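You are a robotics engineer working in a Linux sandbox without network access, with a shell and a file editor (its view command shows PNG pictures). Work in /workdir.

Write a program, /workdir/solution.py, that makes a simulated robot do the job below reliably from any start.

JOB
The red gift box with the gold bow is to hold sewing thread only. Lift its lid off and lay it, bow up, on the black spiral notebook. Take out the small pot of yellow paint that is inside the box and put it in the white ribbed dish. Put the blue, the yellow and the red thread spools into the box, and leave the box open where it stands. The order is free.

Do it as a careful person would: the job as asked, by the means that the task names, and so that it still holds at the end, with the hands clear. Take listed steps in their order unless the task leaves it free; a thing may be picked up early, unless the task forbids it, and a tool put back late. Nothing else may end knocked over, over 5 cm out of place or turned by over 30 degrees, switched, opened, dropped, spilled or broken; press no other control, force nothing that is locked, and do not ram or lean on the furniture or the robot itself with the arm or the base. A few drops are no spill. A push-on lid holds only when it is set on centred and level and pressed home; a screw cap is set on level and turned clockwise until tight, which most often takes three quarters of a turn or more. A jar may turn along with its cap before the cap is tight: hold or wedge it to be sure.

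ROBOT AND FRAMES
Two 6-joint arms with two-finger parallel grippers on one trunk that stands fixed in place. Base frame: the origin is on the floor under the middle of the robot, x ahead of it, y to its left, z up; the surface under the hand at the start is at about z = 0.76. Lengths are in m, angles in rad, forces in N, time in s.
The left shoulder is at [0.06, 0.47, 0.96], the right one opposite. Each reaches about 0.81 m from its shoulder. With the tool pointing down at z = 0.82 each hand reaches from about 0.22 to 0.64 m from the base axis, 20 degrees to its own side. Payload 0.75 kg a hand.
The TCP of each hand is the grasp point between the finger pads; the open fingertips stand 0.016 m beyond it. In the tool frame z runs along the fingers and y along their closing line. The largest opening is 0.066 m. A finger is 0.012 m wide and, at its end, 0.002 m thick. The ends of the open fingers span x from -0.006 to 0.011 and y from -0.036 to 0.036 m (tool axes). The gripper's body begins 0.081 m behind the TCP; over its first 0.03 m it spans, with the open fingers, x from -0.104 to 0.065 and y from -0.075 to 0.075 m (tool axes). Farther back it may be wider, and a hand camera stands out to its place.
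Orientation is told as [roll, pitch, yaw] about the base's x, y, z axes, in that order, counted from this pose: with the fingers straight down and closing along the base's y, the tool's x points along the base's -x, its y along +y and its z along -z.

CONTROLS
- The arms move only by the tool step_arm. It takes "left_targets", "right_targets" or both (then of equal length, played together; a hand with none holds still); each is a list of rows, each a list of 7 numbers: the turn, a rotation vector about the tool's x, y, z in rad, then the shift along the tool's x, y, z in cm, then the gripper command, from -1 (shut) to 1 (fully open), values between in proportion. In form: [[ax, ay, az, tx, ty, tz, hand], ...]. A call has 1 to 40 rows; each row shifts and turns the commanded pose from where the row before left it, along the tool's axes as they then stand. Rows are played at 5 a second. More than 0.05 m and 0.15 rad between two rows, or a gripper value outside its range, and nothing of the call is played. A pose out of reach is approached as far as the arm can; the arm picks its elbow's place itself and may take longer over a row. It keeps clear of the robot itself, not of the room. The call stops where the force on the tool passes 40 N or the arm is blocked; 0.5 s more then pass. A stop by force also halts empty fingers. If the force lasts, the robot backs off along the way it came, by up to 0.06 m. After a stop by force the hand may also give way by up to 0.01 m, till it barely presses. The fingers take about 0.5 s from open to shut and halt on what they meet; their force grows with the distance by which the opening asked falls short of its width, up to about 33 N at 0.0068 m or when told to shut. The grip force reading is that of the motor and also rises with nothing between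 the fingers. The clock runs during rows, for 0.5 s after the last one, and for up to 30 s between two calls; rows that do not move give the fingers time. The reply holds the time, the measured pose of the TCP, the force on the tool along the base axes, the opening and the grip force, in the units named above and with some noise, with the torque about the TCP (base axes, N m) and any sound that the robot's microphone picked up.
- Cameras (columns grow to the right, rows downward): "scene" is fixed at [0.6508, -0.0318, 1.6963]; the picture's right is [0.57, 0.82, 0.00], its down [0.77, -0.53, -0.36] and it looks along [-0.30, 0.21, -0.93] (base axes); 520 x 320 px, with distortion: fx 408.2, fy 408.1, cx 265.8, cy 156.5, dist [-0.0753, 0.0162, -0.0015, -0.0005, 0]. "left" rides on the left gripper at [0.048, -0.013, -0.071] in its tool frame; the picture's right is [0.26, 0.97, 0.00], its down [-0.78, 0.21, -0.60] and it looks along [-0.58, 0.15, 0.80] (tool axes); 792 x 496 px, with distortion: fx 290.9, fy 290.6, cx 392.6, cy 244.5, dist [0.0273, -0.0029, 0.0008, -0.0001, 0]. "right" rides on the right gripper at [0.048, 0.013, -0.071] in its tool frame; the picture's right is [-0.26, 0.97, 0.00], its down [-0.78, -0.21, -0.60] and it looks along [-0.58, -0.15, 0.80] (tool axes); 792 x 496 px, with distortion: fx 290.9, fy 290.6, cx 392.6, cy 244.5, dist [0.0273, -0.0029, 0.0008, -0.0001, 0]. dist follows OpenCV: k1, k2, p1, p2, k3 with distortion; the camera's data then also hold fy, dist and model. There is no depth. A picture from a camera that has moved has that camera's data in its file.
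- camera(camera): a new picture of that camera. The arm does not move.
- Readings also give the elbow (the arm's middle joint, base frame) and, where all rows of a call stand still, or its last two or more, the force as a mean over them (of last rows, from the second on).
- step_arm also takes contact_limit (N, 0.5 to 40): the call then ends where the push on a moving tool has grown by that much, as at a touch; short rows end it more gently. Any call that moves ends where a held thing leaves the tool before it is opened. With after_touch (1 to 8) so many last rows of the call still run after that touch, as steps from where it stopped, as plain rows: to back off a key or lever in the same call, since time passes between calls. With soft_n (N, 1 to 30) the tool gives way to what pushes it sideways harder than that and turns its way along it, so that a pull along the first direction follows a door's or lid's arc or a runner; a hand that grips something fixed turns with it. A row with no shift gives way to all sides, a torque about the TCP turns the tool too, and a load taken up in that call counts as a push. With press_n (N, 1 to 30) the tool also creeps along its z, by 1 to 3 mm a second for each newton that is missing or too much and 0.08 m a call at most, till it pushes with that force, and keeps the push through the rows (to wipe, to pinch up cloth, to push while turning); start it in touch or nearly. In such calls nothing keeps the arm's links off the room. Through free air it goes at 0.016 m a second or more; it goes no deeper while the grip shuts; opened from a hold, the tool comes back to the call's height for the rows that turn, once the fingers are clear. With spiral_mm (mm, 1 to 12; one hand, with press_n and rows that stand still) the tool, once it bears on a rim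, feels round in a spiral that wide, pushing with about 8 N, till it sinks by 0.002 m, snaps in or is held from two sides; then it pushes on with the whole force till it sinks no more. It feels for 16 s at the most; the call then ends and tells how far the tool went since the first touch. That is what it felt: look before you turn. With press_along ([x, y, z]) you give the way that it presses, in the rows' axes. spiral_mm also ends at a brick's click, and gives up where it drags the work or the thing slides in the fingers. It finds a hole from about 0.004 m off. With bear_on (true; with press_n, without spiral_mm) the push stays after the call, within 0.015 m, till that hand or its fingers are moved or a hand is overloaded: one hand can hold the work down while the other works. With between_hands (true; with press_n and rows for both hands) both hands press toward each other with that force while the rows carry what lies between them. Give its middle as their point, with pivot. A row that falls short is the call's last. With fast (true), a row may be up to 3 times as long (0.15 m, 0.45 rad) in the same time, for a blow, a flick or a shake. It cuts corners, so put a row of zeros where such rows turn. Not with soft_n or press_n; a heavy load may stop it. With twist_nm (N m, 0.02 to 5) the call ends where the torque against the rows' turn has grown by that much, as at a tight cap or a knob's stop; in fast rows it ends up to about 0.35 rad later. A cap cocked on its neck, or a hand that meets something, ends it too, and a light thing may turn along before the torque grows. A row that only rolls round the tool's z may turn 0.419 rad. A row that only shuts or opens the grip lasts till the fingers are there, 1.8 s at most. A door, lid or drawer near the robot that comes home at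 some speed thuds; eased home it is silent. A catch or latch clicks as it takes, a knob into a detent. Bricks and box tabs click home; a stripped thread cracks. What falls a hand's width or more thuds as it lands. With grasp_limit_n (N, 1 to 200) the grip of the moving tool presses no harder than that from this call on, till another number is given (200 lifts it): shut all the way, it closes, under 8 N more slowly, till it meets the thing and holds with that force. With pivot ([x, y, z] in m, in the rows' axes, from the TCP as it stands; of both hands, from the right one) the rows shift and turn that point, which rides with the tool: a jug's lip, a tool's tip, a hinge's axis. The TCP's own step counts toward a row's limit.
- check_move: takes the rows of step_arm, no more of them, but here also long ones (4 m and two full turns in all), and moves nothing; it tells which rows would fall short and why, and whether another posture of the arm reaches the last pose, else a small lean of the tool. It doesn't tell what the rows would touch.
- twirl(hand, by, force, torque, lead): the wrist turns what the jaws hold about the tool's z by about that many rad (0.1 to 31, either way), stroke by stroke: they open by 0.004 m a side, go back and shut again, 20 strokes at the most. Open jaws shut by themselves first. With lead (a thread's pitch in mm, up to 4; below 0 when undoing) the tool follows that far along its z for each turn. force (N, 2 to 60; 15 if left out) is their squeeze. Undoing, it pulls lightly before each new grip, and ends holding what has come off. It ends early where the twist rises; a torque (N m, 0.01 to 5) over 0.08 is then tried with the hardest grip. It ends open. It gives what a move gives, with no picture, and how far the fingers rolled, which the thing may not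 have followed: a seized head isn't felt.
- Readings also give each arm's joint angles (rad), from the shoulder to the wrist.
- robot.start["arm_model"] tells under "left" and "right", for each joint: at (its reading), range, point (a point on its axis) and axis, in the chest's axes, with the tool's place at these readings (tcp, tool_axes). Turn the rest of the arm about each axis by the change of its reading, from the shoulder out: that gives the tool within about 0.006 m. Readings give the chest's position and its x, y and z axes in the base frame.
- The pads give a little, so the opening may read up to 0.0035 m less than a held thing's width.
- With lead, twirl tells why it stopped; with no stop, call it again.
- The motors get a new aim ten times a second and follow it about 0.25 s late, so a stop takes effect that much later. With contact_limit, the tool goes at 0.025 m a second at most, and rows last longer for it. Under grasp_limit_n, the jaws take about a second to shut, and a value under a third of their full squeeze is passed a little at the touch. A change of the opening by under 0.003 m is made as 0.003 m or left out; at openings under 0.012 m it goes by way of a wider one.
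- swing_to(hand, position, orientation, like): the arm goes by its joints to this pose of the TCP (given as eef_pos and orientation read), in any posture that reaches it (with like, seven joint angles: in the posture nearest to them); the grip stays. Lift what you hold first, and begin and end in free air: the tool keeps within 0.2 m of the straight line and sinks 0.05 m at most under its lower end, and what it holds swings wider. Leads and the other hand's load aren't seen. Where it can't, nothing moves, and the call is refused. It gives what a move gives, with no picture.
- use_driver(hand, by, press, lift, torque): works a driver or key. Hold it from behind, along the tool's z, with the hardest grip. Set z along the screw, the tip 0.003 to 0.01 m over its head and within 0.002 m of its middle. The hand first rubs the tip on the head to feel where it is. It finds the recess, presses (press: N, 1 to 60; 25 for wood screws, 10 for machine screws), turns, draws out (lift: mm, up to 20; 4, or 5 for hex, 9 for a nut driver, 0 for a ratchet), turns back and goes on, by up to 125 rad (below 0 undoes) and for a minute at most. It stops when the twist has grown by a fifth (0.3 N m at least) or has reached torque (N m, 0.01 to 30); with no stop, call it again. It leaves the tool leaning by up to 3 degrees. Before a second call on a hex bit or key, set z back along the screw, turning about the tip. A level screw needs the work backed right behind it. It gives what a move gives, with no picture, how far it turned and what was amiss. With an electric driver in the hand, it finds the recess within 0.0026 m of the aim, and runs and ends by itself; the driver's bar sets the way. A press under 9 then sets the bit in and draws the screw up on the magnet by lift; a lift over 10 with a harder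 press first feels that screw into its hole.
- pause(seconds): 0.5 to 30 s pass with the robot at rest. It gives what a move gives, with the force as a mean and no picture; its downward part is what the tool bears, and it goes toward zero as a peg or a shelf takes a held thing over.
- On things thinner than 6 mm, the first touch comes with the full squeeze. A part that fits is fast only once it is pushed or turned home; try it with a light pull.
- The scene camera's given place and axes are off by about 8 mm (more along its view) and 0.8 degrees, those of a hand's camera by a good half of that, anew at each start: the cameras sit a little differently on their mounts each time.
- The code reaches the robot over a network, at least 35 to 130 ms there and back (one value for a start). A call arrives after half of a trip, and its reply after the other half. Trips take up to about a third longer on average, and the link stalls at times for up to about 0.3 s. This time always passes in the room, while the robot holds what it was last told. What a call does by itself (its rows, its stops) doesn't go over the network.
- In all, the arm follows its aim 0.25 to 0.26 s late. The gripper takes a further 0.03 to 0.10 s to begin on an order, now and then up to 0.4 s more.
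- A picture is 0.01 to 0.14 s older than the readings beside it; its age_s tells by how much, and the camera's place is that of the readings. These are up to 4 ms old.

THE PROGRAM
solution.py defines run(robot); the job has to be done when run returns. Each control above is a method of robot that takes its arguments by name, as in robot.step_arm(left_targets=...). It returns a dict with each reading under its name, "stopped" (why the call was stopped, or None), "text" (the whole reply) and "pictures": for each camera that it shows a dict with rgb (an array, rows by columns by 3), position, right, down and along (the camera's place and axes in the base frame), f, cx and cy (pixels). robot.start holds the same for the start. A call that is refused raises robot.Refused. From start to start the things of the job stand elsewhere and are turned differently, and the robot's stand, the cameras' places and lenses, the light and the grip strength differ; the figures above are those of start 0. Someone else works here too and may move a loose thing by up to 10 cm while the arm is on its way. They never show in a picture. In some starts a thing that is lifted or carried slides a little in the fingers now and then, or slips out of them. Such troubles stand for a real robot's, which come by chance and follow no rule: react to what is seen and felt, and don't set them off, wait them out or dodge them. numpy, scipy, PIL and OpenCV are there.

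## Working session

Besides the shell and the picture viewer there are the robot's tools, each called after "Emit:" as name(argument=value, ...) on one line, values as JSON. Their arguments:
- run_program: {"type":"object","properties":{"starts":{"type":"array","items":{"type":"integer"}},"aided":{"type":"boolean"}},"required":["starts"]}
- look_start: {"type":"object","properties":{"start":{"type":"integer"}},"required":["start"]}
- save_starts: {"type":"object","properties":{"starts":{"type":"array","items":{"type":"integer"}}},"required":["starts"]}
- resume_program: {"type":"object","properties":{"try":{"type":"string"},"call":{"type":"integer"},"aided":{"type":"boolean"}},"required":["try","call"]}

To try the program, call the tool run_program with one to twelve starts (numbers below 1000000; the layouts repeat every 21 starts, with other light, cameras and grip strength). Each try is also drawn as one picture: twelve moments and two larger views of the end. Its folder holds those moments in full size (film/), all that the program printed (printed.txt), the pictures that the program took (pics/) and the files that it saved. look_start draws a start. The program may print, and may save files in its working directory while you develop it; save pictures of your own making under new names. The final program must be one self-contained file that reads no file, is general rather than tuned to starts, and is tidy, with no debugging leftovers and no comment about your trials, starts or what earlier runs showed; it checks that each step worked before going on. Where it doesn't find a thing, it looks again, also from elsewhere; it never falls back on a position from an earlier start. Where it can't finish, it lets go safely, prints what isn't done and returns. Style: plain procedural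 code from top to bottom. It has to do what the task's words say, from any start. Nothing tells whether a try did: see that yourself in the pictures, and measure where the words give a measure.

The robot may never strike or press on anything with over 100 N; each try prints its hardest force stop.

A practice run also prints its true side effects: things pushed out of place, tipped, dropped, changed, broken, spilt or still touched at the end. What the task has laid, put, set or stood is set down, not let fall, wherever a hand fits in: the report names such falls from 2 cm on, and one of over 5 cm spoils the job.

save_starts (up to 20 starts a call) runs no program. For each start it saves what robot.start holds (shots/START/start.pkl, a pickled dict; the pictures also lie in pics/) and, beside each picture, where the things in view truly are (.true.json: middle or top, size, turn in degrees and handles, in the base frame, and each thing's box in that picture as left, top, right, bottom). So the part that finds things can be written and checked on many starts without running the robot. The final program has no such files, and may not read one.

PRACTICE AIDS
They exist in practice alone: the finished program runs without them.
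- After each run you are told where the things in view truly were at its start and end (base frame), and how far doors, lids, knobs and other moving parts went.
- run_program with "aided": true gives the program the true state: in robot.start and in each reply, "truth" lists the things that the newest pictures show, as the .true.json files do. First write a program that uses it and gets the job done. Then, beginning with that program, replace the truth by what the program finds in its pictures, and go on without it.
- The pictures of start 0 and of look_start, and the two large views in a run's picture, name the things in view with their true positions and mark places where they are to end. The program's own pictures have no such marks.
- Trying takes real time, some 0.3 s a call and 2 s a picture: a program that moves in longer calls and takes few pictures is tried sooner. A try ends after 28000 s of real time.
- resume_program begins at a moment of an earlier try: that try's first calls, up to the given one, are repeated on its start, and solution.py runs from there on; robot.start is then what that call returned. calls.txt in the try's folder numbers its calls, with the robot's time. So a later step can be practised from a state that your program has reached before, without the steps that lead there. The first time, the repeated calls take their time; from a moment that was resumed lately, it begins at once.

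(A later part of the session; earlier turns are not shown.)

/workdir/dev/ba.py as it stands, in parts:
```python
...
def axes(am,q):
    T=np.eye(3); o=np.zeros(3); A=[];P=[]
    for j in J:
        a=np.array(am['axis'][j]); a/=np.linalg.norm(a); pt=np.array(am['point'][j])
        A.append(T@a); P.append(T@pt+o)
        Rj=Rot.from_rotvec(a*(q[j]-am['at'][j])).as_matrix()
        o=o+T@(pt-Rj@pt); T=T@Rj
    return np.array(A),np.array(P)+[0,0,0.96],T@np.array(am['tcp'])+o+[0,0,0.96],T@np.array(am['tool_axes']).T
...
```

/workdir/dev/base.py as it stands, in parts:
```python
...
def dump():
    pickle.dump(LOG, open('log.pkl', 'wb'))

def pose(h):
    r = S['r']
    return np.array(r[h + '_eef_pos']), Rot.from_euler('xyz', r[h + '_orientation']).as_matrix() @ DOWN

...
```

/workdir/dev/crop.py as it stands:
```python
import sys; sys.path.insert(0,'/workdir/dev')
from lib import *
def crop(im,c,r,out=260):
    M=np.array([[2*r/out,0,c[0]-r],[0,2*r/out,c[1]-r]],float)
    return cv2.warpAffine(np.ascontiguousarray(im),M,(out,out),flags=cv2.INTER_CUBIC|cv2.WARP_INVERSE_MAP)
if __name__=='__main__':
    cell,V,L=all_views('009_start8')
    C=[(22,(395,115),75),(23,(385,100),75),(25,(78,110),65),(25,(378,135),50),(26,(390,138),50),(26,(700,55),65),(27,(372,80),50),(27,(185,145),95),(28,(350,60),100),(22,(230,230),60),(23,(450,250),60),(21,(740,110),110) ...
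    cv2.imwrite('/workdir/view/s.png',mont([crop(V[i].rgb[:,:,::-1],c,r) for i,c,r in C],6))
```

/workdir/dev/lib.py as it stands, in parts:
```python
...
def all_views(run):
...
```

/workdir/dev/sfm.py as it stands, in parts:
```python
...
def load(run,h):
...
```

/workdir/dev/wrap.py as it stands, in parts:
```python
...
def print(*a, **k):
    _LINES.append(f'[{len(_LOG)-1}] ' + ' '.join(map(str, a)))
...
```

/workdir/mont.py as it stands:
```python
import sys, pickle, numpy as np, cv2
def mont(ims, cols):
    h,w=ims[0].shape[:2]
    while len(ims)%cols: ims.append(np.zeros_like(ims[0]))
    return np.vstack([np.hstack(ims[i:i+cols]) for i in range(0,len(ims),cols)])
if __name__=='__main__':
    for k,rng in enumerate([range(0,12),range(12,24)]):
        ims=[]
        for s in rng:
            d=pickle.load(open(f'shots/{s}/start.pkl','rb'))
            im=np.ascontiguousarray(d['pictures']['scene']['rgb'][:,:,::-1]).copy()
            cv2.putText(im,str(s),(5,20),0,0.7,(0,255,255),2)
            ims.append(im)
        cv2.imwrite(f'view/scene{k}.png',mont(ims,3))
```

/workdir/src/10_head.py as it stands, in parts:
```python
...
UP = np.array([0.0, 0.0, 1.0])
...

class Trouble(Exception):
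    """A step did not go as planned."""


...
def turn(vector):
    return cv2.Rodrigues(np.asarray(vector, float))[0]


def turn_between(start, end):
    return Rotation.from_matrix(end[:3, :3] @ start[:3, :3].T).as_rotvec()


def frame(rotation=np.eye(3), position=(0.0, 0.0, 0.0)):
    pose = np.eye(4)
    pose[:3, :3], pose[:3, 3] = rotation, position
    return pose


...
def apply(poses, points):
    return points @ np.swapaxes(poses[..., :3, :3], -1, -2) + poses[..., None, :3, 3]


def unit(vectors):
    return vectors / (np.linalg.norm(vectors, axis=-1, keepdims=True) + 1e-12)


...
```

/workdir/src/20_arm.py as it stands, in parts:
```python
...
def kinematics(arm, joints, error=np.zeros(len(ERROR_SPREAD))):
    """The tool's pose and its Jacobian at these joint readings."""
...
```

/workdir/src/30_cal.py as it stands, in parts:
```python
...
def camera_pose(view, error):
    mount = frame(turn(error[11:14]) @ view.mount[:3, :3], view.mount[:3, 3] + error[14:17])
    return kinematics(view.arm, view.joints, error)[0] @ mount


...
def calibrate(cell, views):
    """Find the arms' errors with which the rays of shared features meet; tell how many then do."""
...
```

View /workdir/view/s.png

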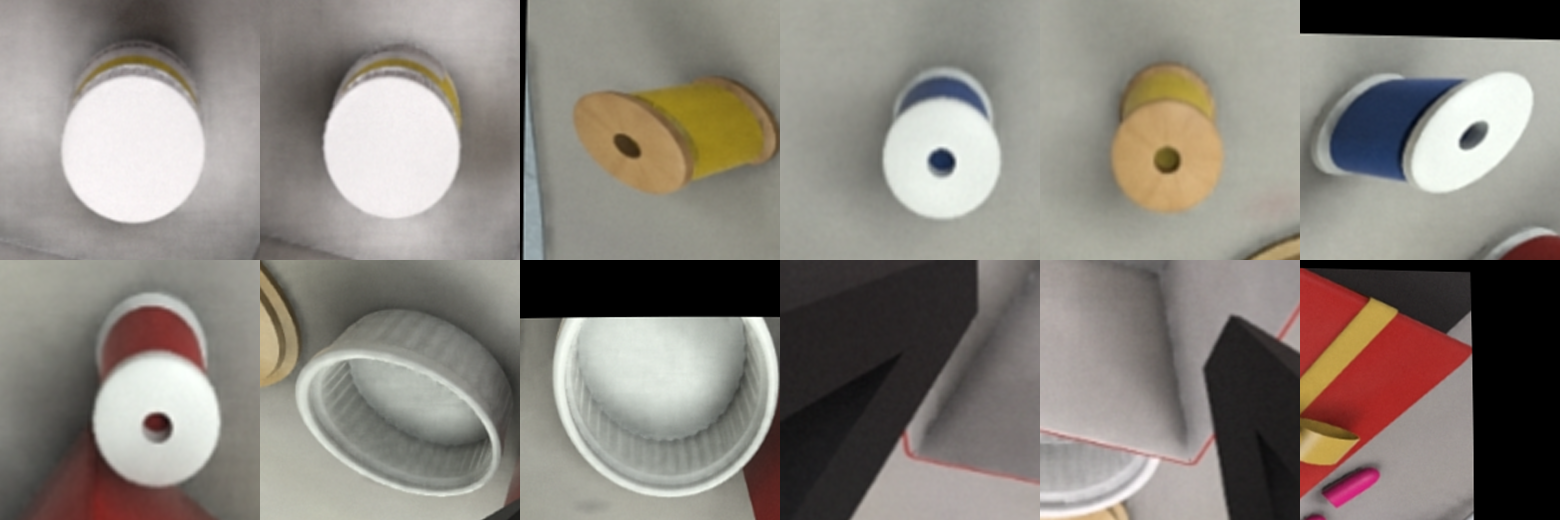

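```bash
cd /workdir && cat > src/40_things.py <<'E'


# ---------------------------------------------------------------- what the things look like

def edge(points, outward, channel, contrast, front, back=np.zeros(3), thickness=1.0):
    """Points on a contour, across which a channel drops by about this contrast on the way outward.

    It shows where the face with the normal front looks at the camera and the one with back does not.
    """
    points, outward, front, back = np.broadcast_arrays(points, outward, front, back)
    return SimpleNamespace(points=points.reshape(-1, 3), outward=unit(outward).reshape(-1, 3),
                           faces=np.reshape([front, back], (2, -1, 3)), channel=channel,
                           contrast=contrast, thickness=thickness)


def joined(*edges):
    first = vars(edges[0])
    return SimpleNamespace(**{**first, **{key: np.concatenate([vars(one)[key] for one in edges], axis=-2)
                                          for key in ("points", "outward", "faces")}})


def circle(count, start=0.0):
    angles = start + np.arange(count) * 2 * np.pi / count
    return np.c_[np.cos(angles), np.sin(angles), np.zeros(count)]


def rectangle(half_x, half_y, count):
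    """Points along the four sides, and their normals."""
    normals = circle(4)[:, None]
    along = np.cross(UP, normals) * np.linspace(-0.92, 0.92, count)[:, None]
    return (normals + along) * [half_x, half_y, 0], normals


def flanks(sides, turned, radius, heights, channel, contrast):
    """The upright contours of a body, between faces that are turned this far to both sides."""
    around = circle(sides, turned)
    points = radius * around + np.multiply.outer(heights, UP)[:, None]
    faces = np.array([circle(sides), circle(sides, 2 * turned)])[:, None]
    return edge(points, around, channel, contrast, faces, faces[::-1])


def band(radius, low, high, channel):
    around = circle(16)
    return joined(flanks(12, np.pi / 12, radius, np.linspace(low, high, 6)[1:-1], channel, 0.4),
                  edge(radius * around + low * UP, around - UP, channel, 0.4, around, -UP),
                  edge(radius * around + high * UP, around + UP, channel, 0.4, around, UP))


def spool_edges(colour, flange, contrast):
    ends = np.array([UP, -UP])[:, None]
    return [edge(0.014 * circle(16) + 0.0215 * ends, circle(16), flange, contrast, ends),
            edge(0.0033 * circle(6) + 0.0215 * ends, circle(6), "light", -0.4, ends, thickness=0.002),
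            band(0.0125, -0.0185, 0.0185, colour)]


def pot_edges():
    return [edge(0.0205 * circle(32) + 0.0225 * UP, circle(32), "light", 0.2, UP),
            band(0.022, -0.012, 0.006, "yellow")]


def dish_edges():
    return [edge(radius * circle(32) + 0.022 * UP, way * circle(32), "light", 0.15, UP, thickness=0.002)
            for radius, way in ((0.0445, 1), (0.0405, -1))]


def notebook_edges():
    points, normals = rectangle(0.0775, 0.105, 14)
    return [edge(points + 0.0065 * UP, normals, "light", -0.5, UP)]


def lid_edges():
    points, normals = rectangle(0.0695, 0.0695, 10)
    sides = circle(2)[:, None]
    ribbon = 0.009 * sides + np.outer(np.r_[-65:-24:8, 25:66:8], [0, 0.001, 0])
    return [joined(edge(points + 0.0145 * UP, normals + UP, "red", 0.3, UP, normals),
                   flanks(4, np.pi / 4, 0.0695 * np.sqrt(2), [-0.01, 0.0, 0.01], "red", 0.3)),
            edge(ribbon + 0.0145 * UP, sides, "yellow", 0.4, UP, thickness=0.009)]


def box_edges():
    points, normals = rectangle(0.065, 0.065, 14)
    return [joined(edge(points + 0.0485 * UP, -normals, "red", 0.15, UP, thickness=0.0),
                   edge(points[:, ::2] - 0.0485 * UP, normals - UP, "red", 0.15, normals),
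                   flanks(4, np.pi / 4, 0.0655 * np.sqrt(2), np.linspace(-0.04, 0.04, 5), "red", 0.15))]


def make_things():
    """Each thing's frame lies in its middle. Half is half its size; a hollow one has a wall and a floor."""
    def thing(name, half, edges, is_round=False, wall=0.0, floor=0.0):
        return SimpleNamespace(name=name, half=np.array(half), edges=edges, is_round=is_round,
                               wall=wall, floor=floor, pose=None, grasp=None, placed=False)

    spool = (0.014, 0.014, 0.0215)
    things = [thing("lid", (0.0695, 0.0695, 0.0145), lid_edges()),
              thing("box", (0.0655, 0.0655, 0.0485), box_edges(), wall=0.0035, floor=0.004),
              thing("notebook", (0.0775, 0.105, 0.0065), notebook_edges()),
              thing("dish", (0.045, 0.045, 0.023), dish_edges(), True, wall=0.007, floor=0.008),
              thing("pot", (0.022, 0.022, 0.0225), pot_edges(), True),
              thing("blue spool", spool, spool_edges("blue", "light", 0.2), True),
              thing("yellow spool", spool, spool_edges("yellow", "warm", 0.3), True),
              thing("red spool", spool, spool_edges("red", "light", 0.2), True)]
    return {one.name: one for one in things}


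def finger_points(width):
    """Points on the outer faces of both fingers, in the tool's frame."""
    z, back, front, outside = 0.001 * np.array(FINGER).T
    points = [np.c_[back + share * (front - back), side * (outside + width / 2), z]
              for side in (1, -1) for share in (0.0, 0.5, 1.0)]
    return np.reshape(points, (2, -1, 3))


# ---------------------------------------------------------------- finding things

def pixels(view, points):
    """Where points of the camera's frame lie in the picture."""
    flat = points @ view.lens.T
    return flat[..., :2] / np.maximum(flat[..., 2:], 1e-3)


def prepare(view, hiding=()):
    """Split the picture into channels, blank where the fingers or these bodies hide the room."""
    view.camera = camera_pose(view, view.arm.error)
    tool = kinematics(view.arm, view.joints, view.arm.error)[0]
    hidden = (view.rgb.max(2) == 0).astype(np.uint8)
    fingers = finger_points(view.width)
    inner = fingers * [1, 0, 1] + np.sign(fingers) * [0, view.width / 2, 0]
    for body in [*np.concatenate([fingers, inner], axis=1), *hiding]:
        outline = pixels(view, apply(np.linalg.inv(view.camera) @ tool, body))
        cv2.fillConvexPoly(hidden, cv2.convexHull(outline.astype(np.int32)), 1)
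    red, green, blue = np.log(cv2.GaussianBlur(view.rgb.astype(np.float32), (0, 0), 0.6) + 12).transpose(2, 0, 1)
    blank = np.where(cv2.dilate(hidden, np.ones((7, 7), np.uint8)), np.float32("nan"), np.float32(0))
    view.channels = {"light": blank + (red + green + blue) / 3,
                     "warm": blank + red - blue,
                     "red": blank + np.maximum(red - np.maximum(green, blue) - 0.05, 0),
                     "yellow": blank + np.maximum(np.minimum(red, green) - blue - 0.2, 0),
                     "blue": blank + np.maximum(blue - np.maximum(red, green) - 0.1, 0)}
    return view


def sample(view, channel, projections, points):
    rows = projections.reshape(-1, 4) @ np.c_[points, np.ones(len(points))].T.astype(np.float32)
    u, v, depth = rows.reshape(len(projections), 3, -1).transpose(1, 0, 2)
    depth = np.maximum(depth, 1e-4)
    return cv2.remap(view.channels[channel], u / depth, v / depth, cv2.INTER_LINEAR, borderValue=float("nan"))


def match(thing, poses, view, gap):
    """How well the picture shows the thing at each pose, from 0 to 1, sampled this far beside its edges."""
    projections = (view.lens @ np.linalg.inv(view.camera)[:3] @ poses).astype(np.float32)
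    eyes = np.einsum("nji,nj->ni", poses[:, :3, :3], view.camera[:3, 3] - poses[:, :3, 3])
    total, count = 0.0, 0.0
    for one in thing.edges:
        front, back = (eyes @ face.T > np.sum(face * one.points, 1) for face in one.faces)
        drop = (sample(view, one.channel, projections, one.points - min(gap, one.thickness) * one.outward)
                - sample(view, one.channel, projections, one.points + gap * one.outward))
        shown = front & ~back & np.isfinite(drop)
        hits = np.where(shown, np.tanh(drop / one.contrast), 0).sum(1)
        shown = shown.sum(1)
        total, count = total + shown * np.log(np.maximum(hits / np.maximum(shown, 1), 0) + 0.03), count + shown
    return np.exp(total / np.maximum(count, 1)) * count / (count + 5)


def evidence(thing, poses, views, gap):
    return np.concatenate([sum(match(thing, poses[first:first + 2000], view, gap) ** 2 for view in views)
                           for first in range(0, len(poses), 2000)])


def nudged(pose, steps, axes):
    poses = np.tile(pose, (len(steps), 1, 1))
    poses[:, :3, 3] += steps[:, :3] @ axes.T
    poses[:, :3, :3] = Rotation.from_rotvec(steps[:, 3:] @ axes.T).as_matrix() @ pose[:3, :3]
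    return poses


def refine(cell, thing, pose, views, spread, axes=np.eye(3)):
    """The best pose near this one. Spread tells how far it may shift along and turn about the axes."""
    steps = cell.random.standard_normal((1000, 6))
    for gap in np.geomspace(0.1 * thing.half[0] + 0.002, 0.001, 12):
        score = evidence(thing, nudged(pose, steps * spread, axes), views, gap)
        best = steps[np.argsort(-score / (1 + 0.003 * np.sum(steps ** 2, 1)))[:25]]
        steps = best.mean(0) + 0.25 * cell.random.standard_normal((200, 25)) @ (best - best.mean(0))
    return nudged(pose, best.mean(0)[None] * spread, axes)[0]


def sureness(thing, pose, views):
    """How well the two best pictures show the thing."""
    return np.mean(np.sort([match(thing, pose[None], view, 0.0018)[0] for view in views])[-2:])
E
python - <<'E'
import re
s=open('/workdir/src/10_head.py').read()
s=s.replace('''

class Trouble''','''
# Sections of a finger in mm: the tool's z, its least and greatest x, and its thickness along y.
FINGER = [(15, 0, 6, 2), (8, -3, 9, 5), (2, -6, 10, 8), (-4, -8, 11, 10.5), (-10, -10, 12, 13), (-16, -13, 14, 15.5),
          (-22, -15, 16, 18), (-28, -18, 17, 21), (-34, -20, 18, 24), (-40, -22, 22, 27), (-46, -24, 25, 27),
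          (-52, -26, 27, 27), (-58, -22, 22, 31), (-64, -18, 18, 31)]


class Trouble''')
open('/workdir/src/10_head.py','w').write(s)
E
cat >> dev/lib.py <<'E'
def calibrated(run,n=14):
    cell,V,L=all_views(run); f=f'/workdir/dev/cal_{run}.pkl'
    if os.path.exists(f):
        for a,e in zip(cell.arms,pickle.load(open(f,'rb'))): a.error=e
    else:
        calibrate(cell,V[:n]); pickle.dump([a.error for a in cell.arms],open(f,'wb'))
    cell.things=make_things()
    for v in V: prepare(v)
    return cell,V,L
def true_pose(t,name):
    c=np.array(t['centre'],float)
    if name=='lid': c[2]-=0.0115
    if name=='pot': c[2]+=0.0015
    return frame(turn(np.radians(t['yaw'])*UP),c)
NAMES={'box lid':'lid','sketchbook':'notebook','bead dish':'dish','spare gift box':'box','yellow paint pot':'pot','thread spool':'spool'}
def truths(views):
    out={}
    for v in views:
        for t in v.truth or []:
            if t['name'] in NAMES and 'centre' in t:
                n=NAMES[t['name']]; out[(n,)+(tuple(np.round(t['centre'][:2],2)) if n=='spool' else ())]=true_pose(t,n)
    return out
def draw(im,view,thing,pose,M=None,col=(0,255,0)):
    eye=pose[:3,:3].T@(view.camera[:3,3]-pose[:3,3])
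    for e in thing.edges:
        f,b=(face@eye>np.sum(face*e.points,1) for face in e.faces)
        P=pixels(view,apply(np.linalg.inv(view.camera)@pose,e.points[f&~b]))
        if M is not None: P=M(P)
        for p in P:
            if np.abs(p).max()<5000: cv2.circle(im,(int(p[0]*16),int(p[1]*16)),16,col,-1,cv2.LINE_AA,4)
def zoom(view,thing,pose,out=200,k=1.7):
    c=apply(np.linalg.inv(view.camera),pose[None,:3,3])[0]; r=k*np.linalg.norm(thing.half[1:])*view.lens[0,0]/max(c[2],0.03); c=pixels(view,c)
    M=np.array([[2*r/out,0,c[0]-r],[0,2*r/out,c[1]-r]],float)
    im=cv2.warpAffine(np.ascontiguousarray(view.rgb[:,:,::-1]),M,(out,out),flags=cv2.INTER_CUBIC|cv2.WARP_INVERSE_MAP)
    draw(im,view,thing,pose,lambda P:(P-c+r)*out/(2*r))
    cv2.putText(im,'%.2f'%match(thing,pose[None],view,0.0018)[0],(2,12),0,0.45,(0,255,255),1)
    return im
E
cat > dev/t1.py <<'E'
import sys,time; sys.path.insert(0,'/workdir/dev')
from lib import *
ims=[]
for run in sys.argv[1:]:
    cell,V,L=calibrated(run); T=truths(V[:14]); T2=truths(V[21:25])
    print(run)
    for key,P in list(T.items())+[(k,T2[k]) for k in (('pot',),('box',))]:
        views=V[:14] if key[0] not in('pot','box') else V[20:]
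        if key[0]=='box' and P is T.get(key): continue
        res=[]
        for name,th in cell.things.items():
            if key[0] in name:
                t0=time.time(); Q=refine(cell,th,P,views,np.array([.006,.006,.005,0,0,0 if th.is_round else .04])); res.append((sureness(th,Q,views),name,Q,time.time()-t0))
        res.sort(key=lambda r:-r[0]); s,name,Q,dt=res[0]; th=cell.things[name]
        m=np.array([match(th,Q[None],v,0.0018)[0] for v in views])
        print(f'  {name:13s} {s:.2f}',np.round([r[0] for r in res[1:]],2),np.round(1000*(Q-P)[:3,3],1),round(np.degrees(turn_between(P,Q)[2]),1),(m*10).astype(int),'%.1fs'%dt)
        if run==sys.argv[1]: ims+=[zoom(views[i],th,Q) for i in np.argsort(-m)[[0,1,2,4]]]
cv2.imwrite('/workdir/view/s.png',mont(ims,8))
E
python dev/t1.py 009_start8 009_start17 009_start19
```

```text
009_start8
  lid           0.70 [] [7.2 1.2 5.7] 0.6 [0 4 4 4 3 3 0 5 5 5 7 6 4 3] 0.1s
  notebook      0.64 [] [5.5 0.4 3.7] 0.7 [0 1 5 0 0 0 0 3 3 6 3 6 1 5] 0.1s
  blue spool    0.53 [0.26 0.12] [9.3 0.8 5.3] 0.0 [3 4 3 5 0 0 3 0 3 5 5 0 0 0] 0.2s
  yellow spool  0.60 [0.28 0.12] [10.4  1.3  6.6] 0.0 [5 5 5 0 6 5 0 0 6 0 1 0 2 0] 0.2s
  red spool     0.66 [0.21 0.13] [9.  0.6 5.2] 0.0 [0 6 6 6 0 0 0 6 6 5 6 0 4 6] 0.2s
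  dish          0.88 [] [8.8 1.2 6.6] 0.0 [6 7 8 8 8 8 7 3 7 6 5 4 0 0] 0.1s
  pot           0.54 [] [10.3  1.5  5.8] 0.0 [2 3 4 5 4 3 0 5 2] 0.1s
  box           0.77 [] [7.8 1.  5.1] 0.6 [5 7 7 7 7 4 3 4 4] 0.1s
009_start17
  lid           0.75 [] [3.2 5.8 2.6] 0.8 [3 7 5 5 3 3 0 5 5 5 7 6 5 5] 0.1s
  notebook      0.53 [] [ 2.4  1.9 -1.7] 0.9 [0 3 4 3 0 0 0 1 3 5 1 3 5 3] 0.1s
  blue spool    0.54 [0.25 0.13] [5.5 3.6 2.7] 0.0 [4 3 4 5 0 0 0 3 3 3 5 0 0 0] 0.2s
  yellow spool  0.58 [0.45 0.22] [6.1 4.6 3.9] 0.0 [5 5 5 5 5 3 5 0 4 4 3 4 2 0] 0.3s
  red spool     0.69 [0.21 0.13] [5.2 4.4 1.1] 0.0 [6 5 6 6 0 0 0 4 5 1 0 0 0 0] 0.2s
  dish          0.65 [] [6.1 7.1 3.9] 0.0 [6 6 5 6 0 6 0 0 3 4 4 0 3 0] 0.1s
  pot           0.46 [] [5.6 6.2 2.9] 0.0 [4 4 4 4 3 2 3 0 0] 0.1s
  box           0.66 [] [3.7 5.8 3. ] 0.4 [4 6 6 6 6 5 4 6 0] 0.1s
009_start19
  lid           0.75 [] [-3.1 -2.2 -0.1] 1.0 [0 5 3 5 0 3 0 5 4 5 7 7 4 5] 0.1s
  notebook      0.66 [] [-4.3 -4.  -2.2] 0.4 [0 2 2 0 0 0 0 3 3 6 4 6 6 4] 0.1s
  blue spool    0.50 [0.26 0.09] [-2.7 -1.7  2.8] 0.0 [1 5 4 2 0 0 0 4 4 2 2 0 1 4] 0.2s
  yellow spool  0.63 [0.35 0.14] [-1.1 -2.4  1.2] 0.0 [5 5 0 0 0 5 4 6 0 6 5 0 0 0] 0.3s
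  red spool     0.70 [0.3  0.15] [-2.3 -2.2  0.8] 0.0 [7 3 0 6 0 0 0 5 4 0 0 0 6 0] 0.2s
  dish          0.93 [] [-2.1 -1.7  0.8] 0.0 [7 9 9 9 7 7 8 0 8 8 8 0 0 0] 0.1s
  pot           0.55 [] [-2.1 -2.1  0.4] 0.0 [2 4 4 5 4 2 1 0 5] 0.1s
  box           0.73 [] [-3.8 -1.7  0.2] -0.3 [5 7 7 6 6 5 5 5 4] 0.1s
```

View /workdir/view/s.png

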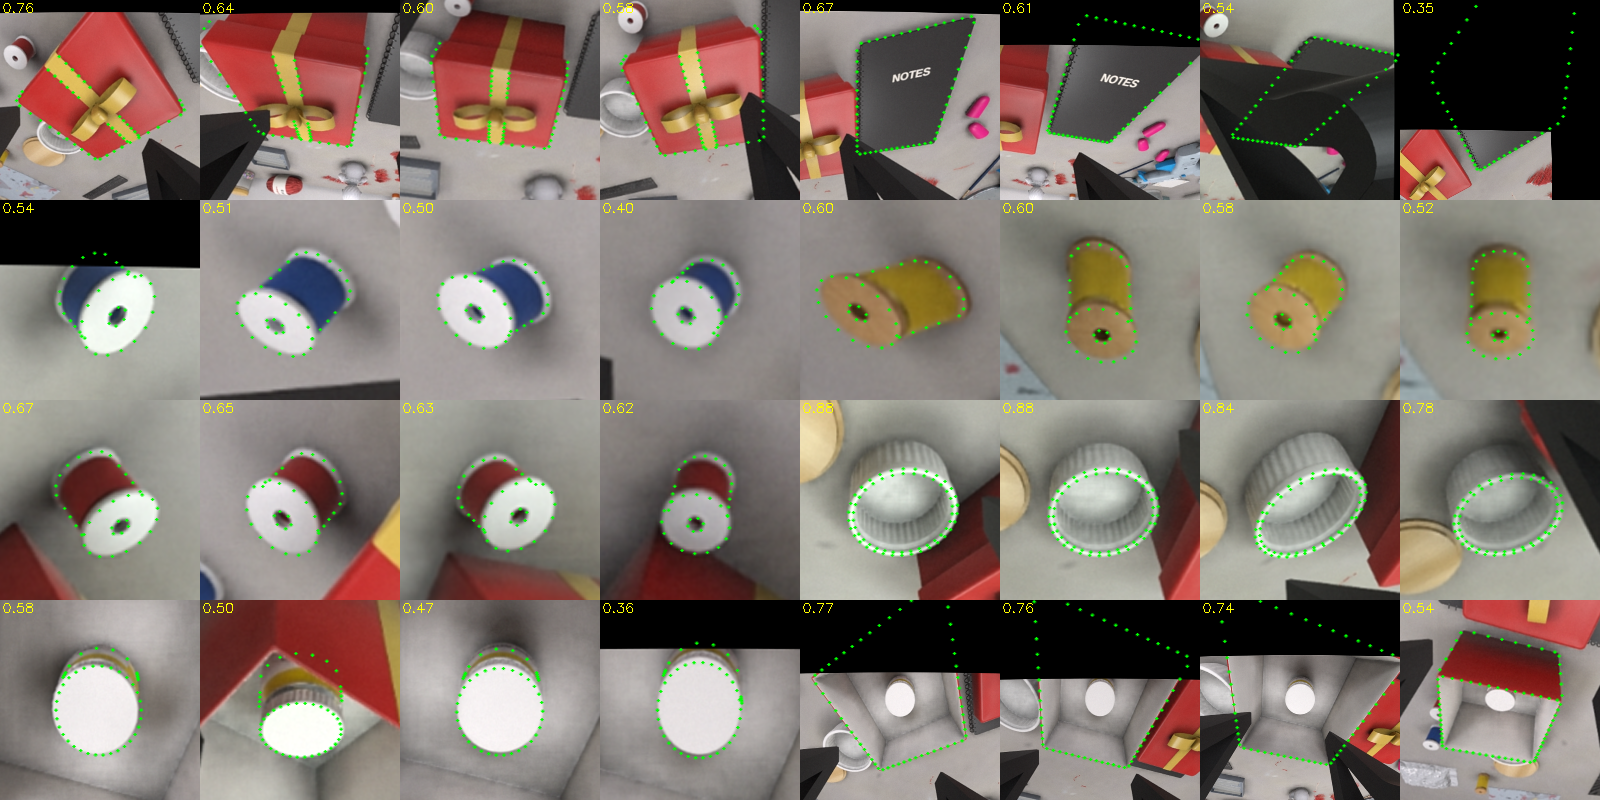

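```bash
cd /workdir && cat > dev/t2.py <<'E'
import sys,time; sys.path.insert(0,'/workdir/dev')
from lib import *
from scipy.optimize import minimize
data={}
for s in (1,8,11,12,17,19):
    cell,V,L=calibrated(f'009_start{s}'); T=truths(V[:14]); T2=truths(V[21:25])
    for key,P in list(T.items())+[(k,T2[k]) for k in (('pot',),('box',))]:
        views=V[:14] if key[0] not in('pot','box','spool','dish') else V[20:] if key[0] in ('pot','box') else V[:14]+V[25:]
        if key[0]=='box' and P is T.get(key): continue
        res=[]
        for name,th in cell.things.items():
            if key[0] in name:
                Q=refine(cell,th,P,views,np.array([.006,.006,.005,0,0,0 if th.is_round else .04])); res.append((sureness(th,Q,views),name,Q))
        _,name,Q=max(res,key=lambda r:r[0]); th=cell.things[name]
        data.setdefault(name,[]).append((Q,[v for v in views if match(th,Q[None],v,0.0018)[0]>0.3],(Q-P)[2,3]))
def fit(name,make,x0):
    def f(x):
        th=SimpleNamespace(edges=[make(*(x/1000))])
        return -np.mean([match(th,Q[None],v,0.001)[0] for Q,vs,_ in data[name] for v in vs])
    x0=np.array(x0,float)
    r=minimize(f,x0,method='Nelder-Mead',options=dict(initial_simplex=np.vstack([x0,x0-1.5*np.eye(len(x0))]),maxfev=90))
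    print(name,x0,round(-f(x0),2),'->',np.round(r.x,1),round(-r.fun,2))
for n in data: print(n,np.round(1000*(np.array([d[2] for d in data[n]])-[d[2] for d in data['lid']]),1))
for c in ('blue','yellow','red'):
    fit(c+' spool',lambda r,l:band(r,-l,l,c),[12.5,18.5])
    fit(c+' spool',lambda r,z:edge(r*circle(16)+z*UP,circle(16),'warm' if c=='yellow' else 'light',0.2,UP),[14,21.5])
    fit(c+' spool',lambda r,z:edge(r*circle(16)+z*UP,circle(16),'light',-0.4,UP),[3.3,21.5])
fit('pot',lambda r,l,h:band(r,l,h,'yellow'),[21,-12,6])
fit('pot',lambda r,z:edge(r*circle(32)+z*UP,circle(32),'light',0.2,UP),[20.5,22.5])
fit('dish',lambda r,z:edge(r*circle(32)+z*UP,circle(32),'light',0.15,UP),[44.5,22])
fit('dish',lambda r,z:edge(r*circle(32)+z*UP,-circle(32),'light',0.15,UP),[40.5,22])
fit('notebook',lambda a,b,z:edge(rectangle(a,b,14)[0]+z*UP,rectangle(a,b,14)[1],'light',-.5,UP),[77.5,105,6.5])
fit('lid',lambda a,z:edge(rectangle(a,a,14)[0]+z*UP,rectangle(a,a,14)[1]+UP,'red',.3,UP,rectangle(a,a,14)[1]),[69.5,14.5])
sides = circle(2)[:, None]
fit('lid',lambda a,z:edge(a * sides + np.outer(np.r_[-65:-24:8, 25:66:8], [0, 0.001, 0])+z*UP,sides,'yellow',.4,UP),[9,14.5])
fit('box',lambda a,z:edge(rectangle(a,a,14)[0]+z*UP,-rectangle(a,a,14)[1],'red',.15,UP,thickness=0),[65,48.5])
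E
python dev/t2.py; python - <<'E'
import sys; sys.path.insert(0,'/workdir/dev')
from lib import *
from crop import crop
cell,V,L=calibrated('009_start8')
im=V[13].rgb[:,:,::-1].copy(); im[np.isnan(V[13].channels['light'])]//=2; im[...,1][np.isnan(V[13].channels['light'])]+=60
im2=V[17].rgb[:,:,::-1].copy(); im2[np.isnan(V[17].channels['light'])]//=2; im2[...,1][np.isnan(V[17].channels['light'])]+=60
cell,V,L=calibrated('009_start11')
im3=V[2].rgb[:,:,::-1].copy(); im3[np.isnan(V[2].channels['light'])]//=2; im3[...,1][np.isnan(V[2].channels['light'])]+=60
cv2.imwrite('/workdir/view/s.png',mont([im,im2,im3,V[13].rgb[:,:,::-1]],2))
E
```

```text
lid [0. 0. 0. 0. 0. 0.]
notebook [-1.9 -1.  -4.8 -3.5 -3.9 -1.8]
blue spool [0.1 0.2 1.8 2.9 0.2 2.4]
yellow spool [1.7 1.2 1.6 0.1 1.  1.5]
red spool [ 1.3  0.4  3.7  1.5 -1.5  0.9]
dish [1.9 1.5 1.8 0.5 1.7 1.1]
pot [0.6 0.4 1.9 0.7 0.5 0.7]
box [ 0.4  0.   0.4 -0.4  0.3  0.4]
blue spool [12.5 18.5] 0.1 -> [12.  14.3] 0.22
blue spool [14.  21.5] 0.55 -> [14.2 19.2] 0.64
blue spool [ 3.3 21.5] 0.56 -> [ 2.7 20.3] 0.61
yellow spool [12.5 18.5] 0.36 -> [12.3 14.6] 0.44
yellow spool [14.  21.5] 0.34 -> [13.1 21.3] 0.37
yellow spool [ 3.3 21.5] 0.57 -> [ 3.  20.6] 0.61
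red spool [12.5 18.5] 0.24 -> [12.5 13.6] 0.39
red spool [14.  21.5] 0.57 -> [14.3 18.9] 0.65
red spool [ 3.3 21.5] 0.58 -> [ 2.7 20.6] 0.62
pot [ 21. -12.   6.] 0.1 -> [21.3 -5.  -3.1] 0.14
pot [20.5 22.5] 0.67 -> [20.6 21.3] 0.71
dish [44.5 22. ] 0.61 -> [45.  21.9] 0.63
dish [40.5 22. ] 0.58 -> [40.4 21.6] 0.59
notebook [ 77.5 105.    6.5] 0.36 -> [ 77.6 105.6   6.9] 0.38
lid [69.5 14.5] 0.54 -> [69.4 13.5] 0.57
lid [ 9.  14.5] 0.22 -> [ 9.4 14.7] 0.23
box [65.  48.5] 0.46 -> [64.5 48.7] 0.51
```

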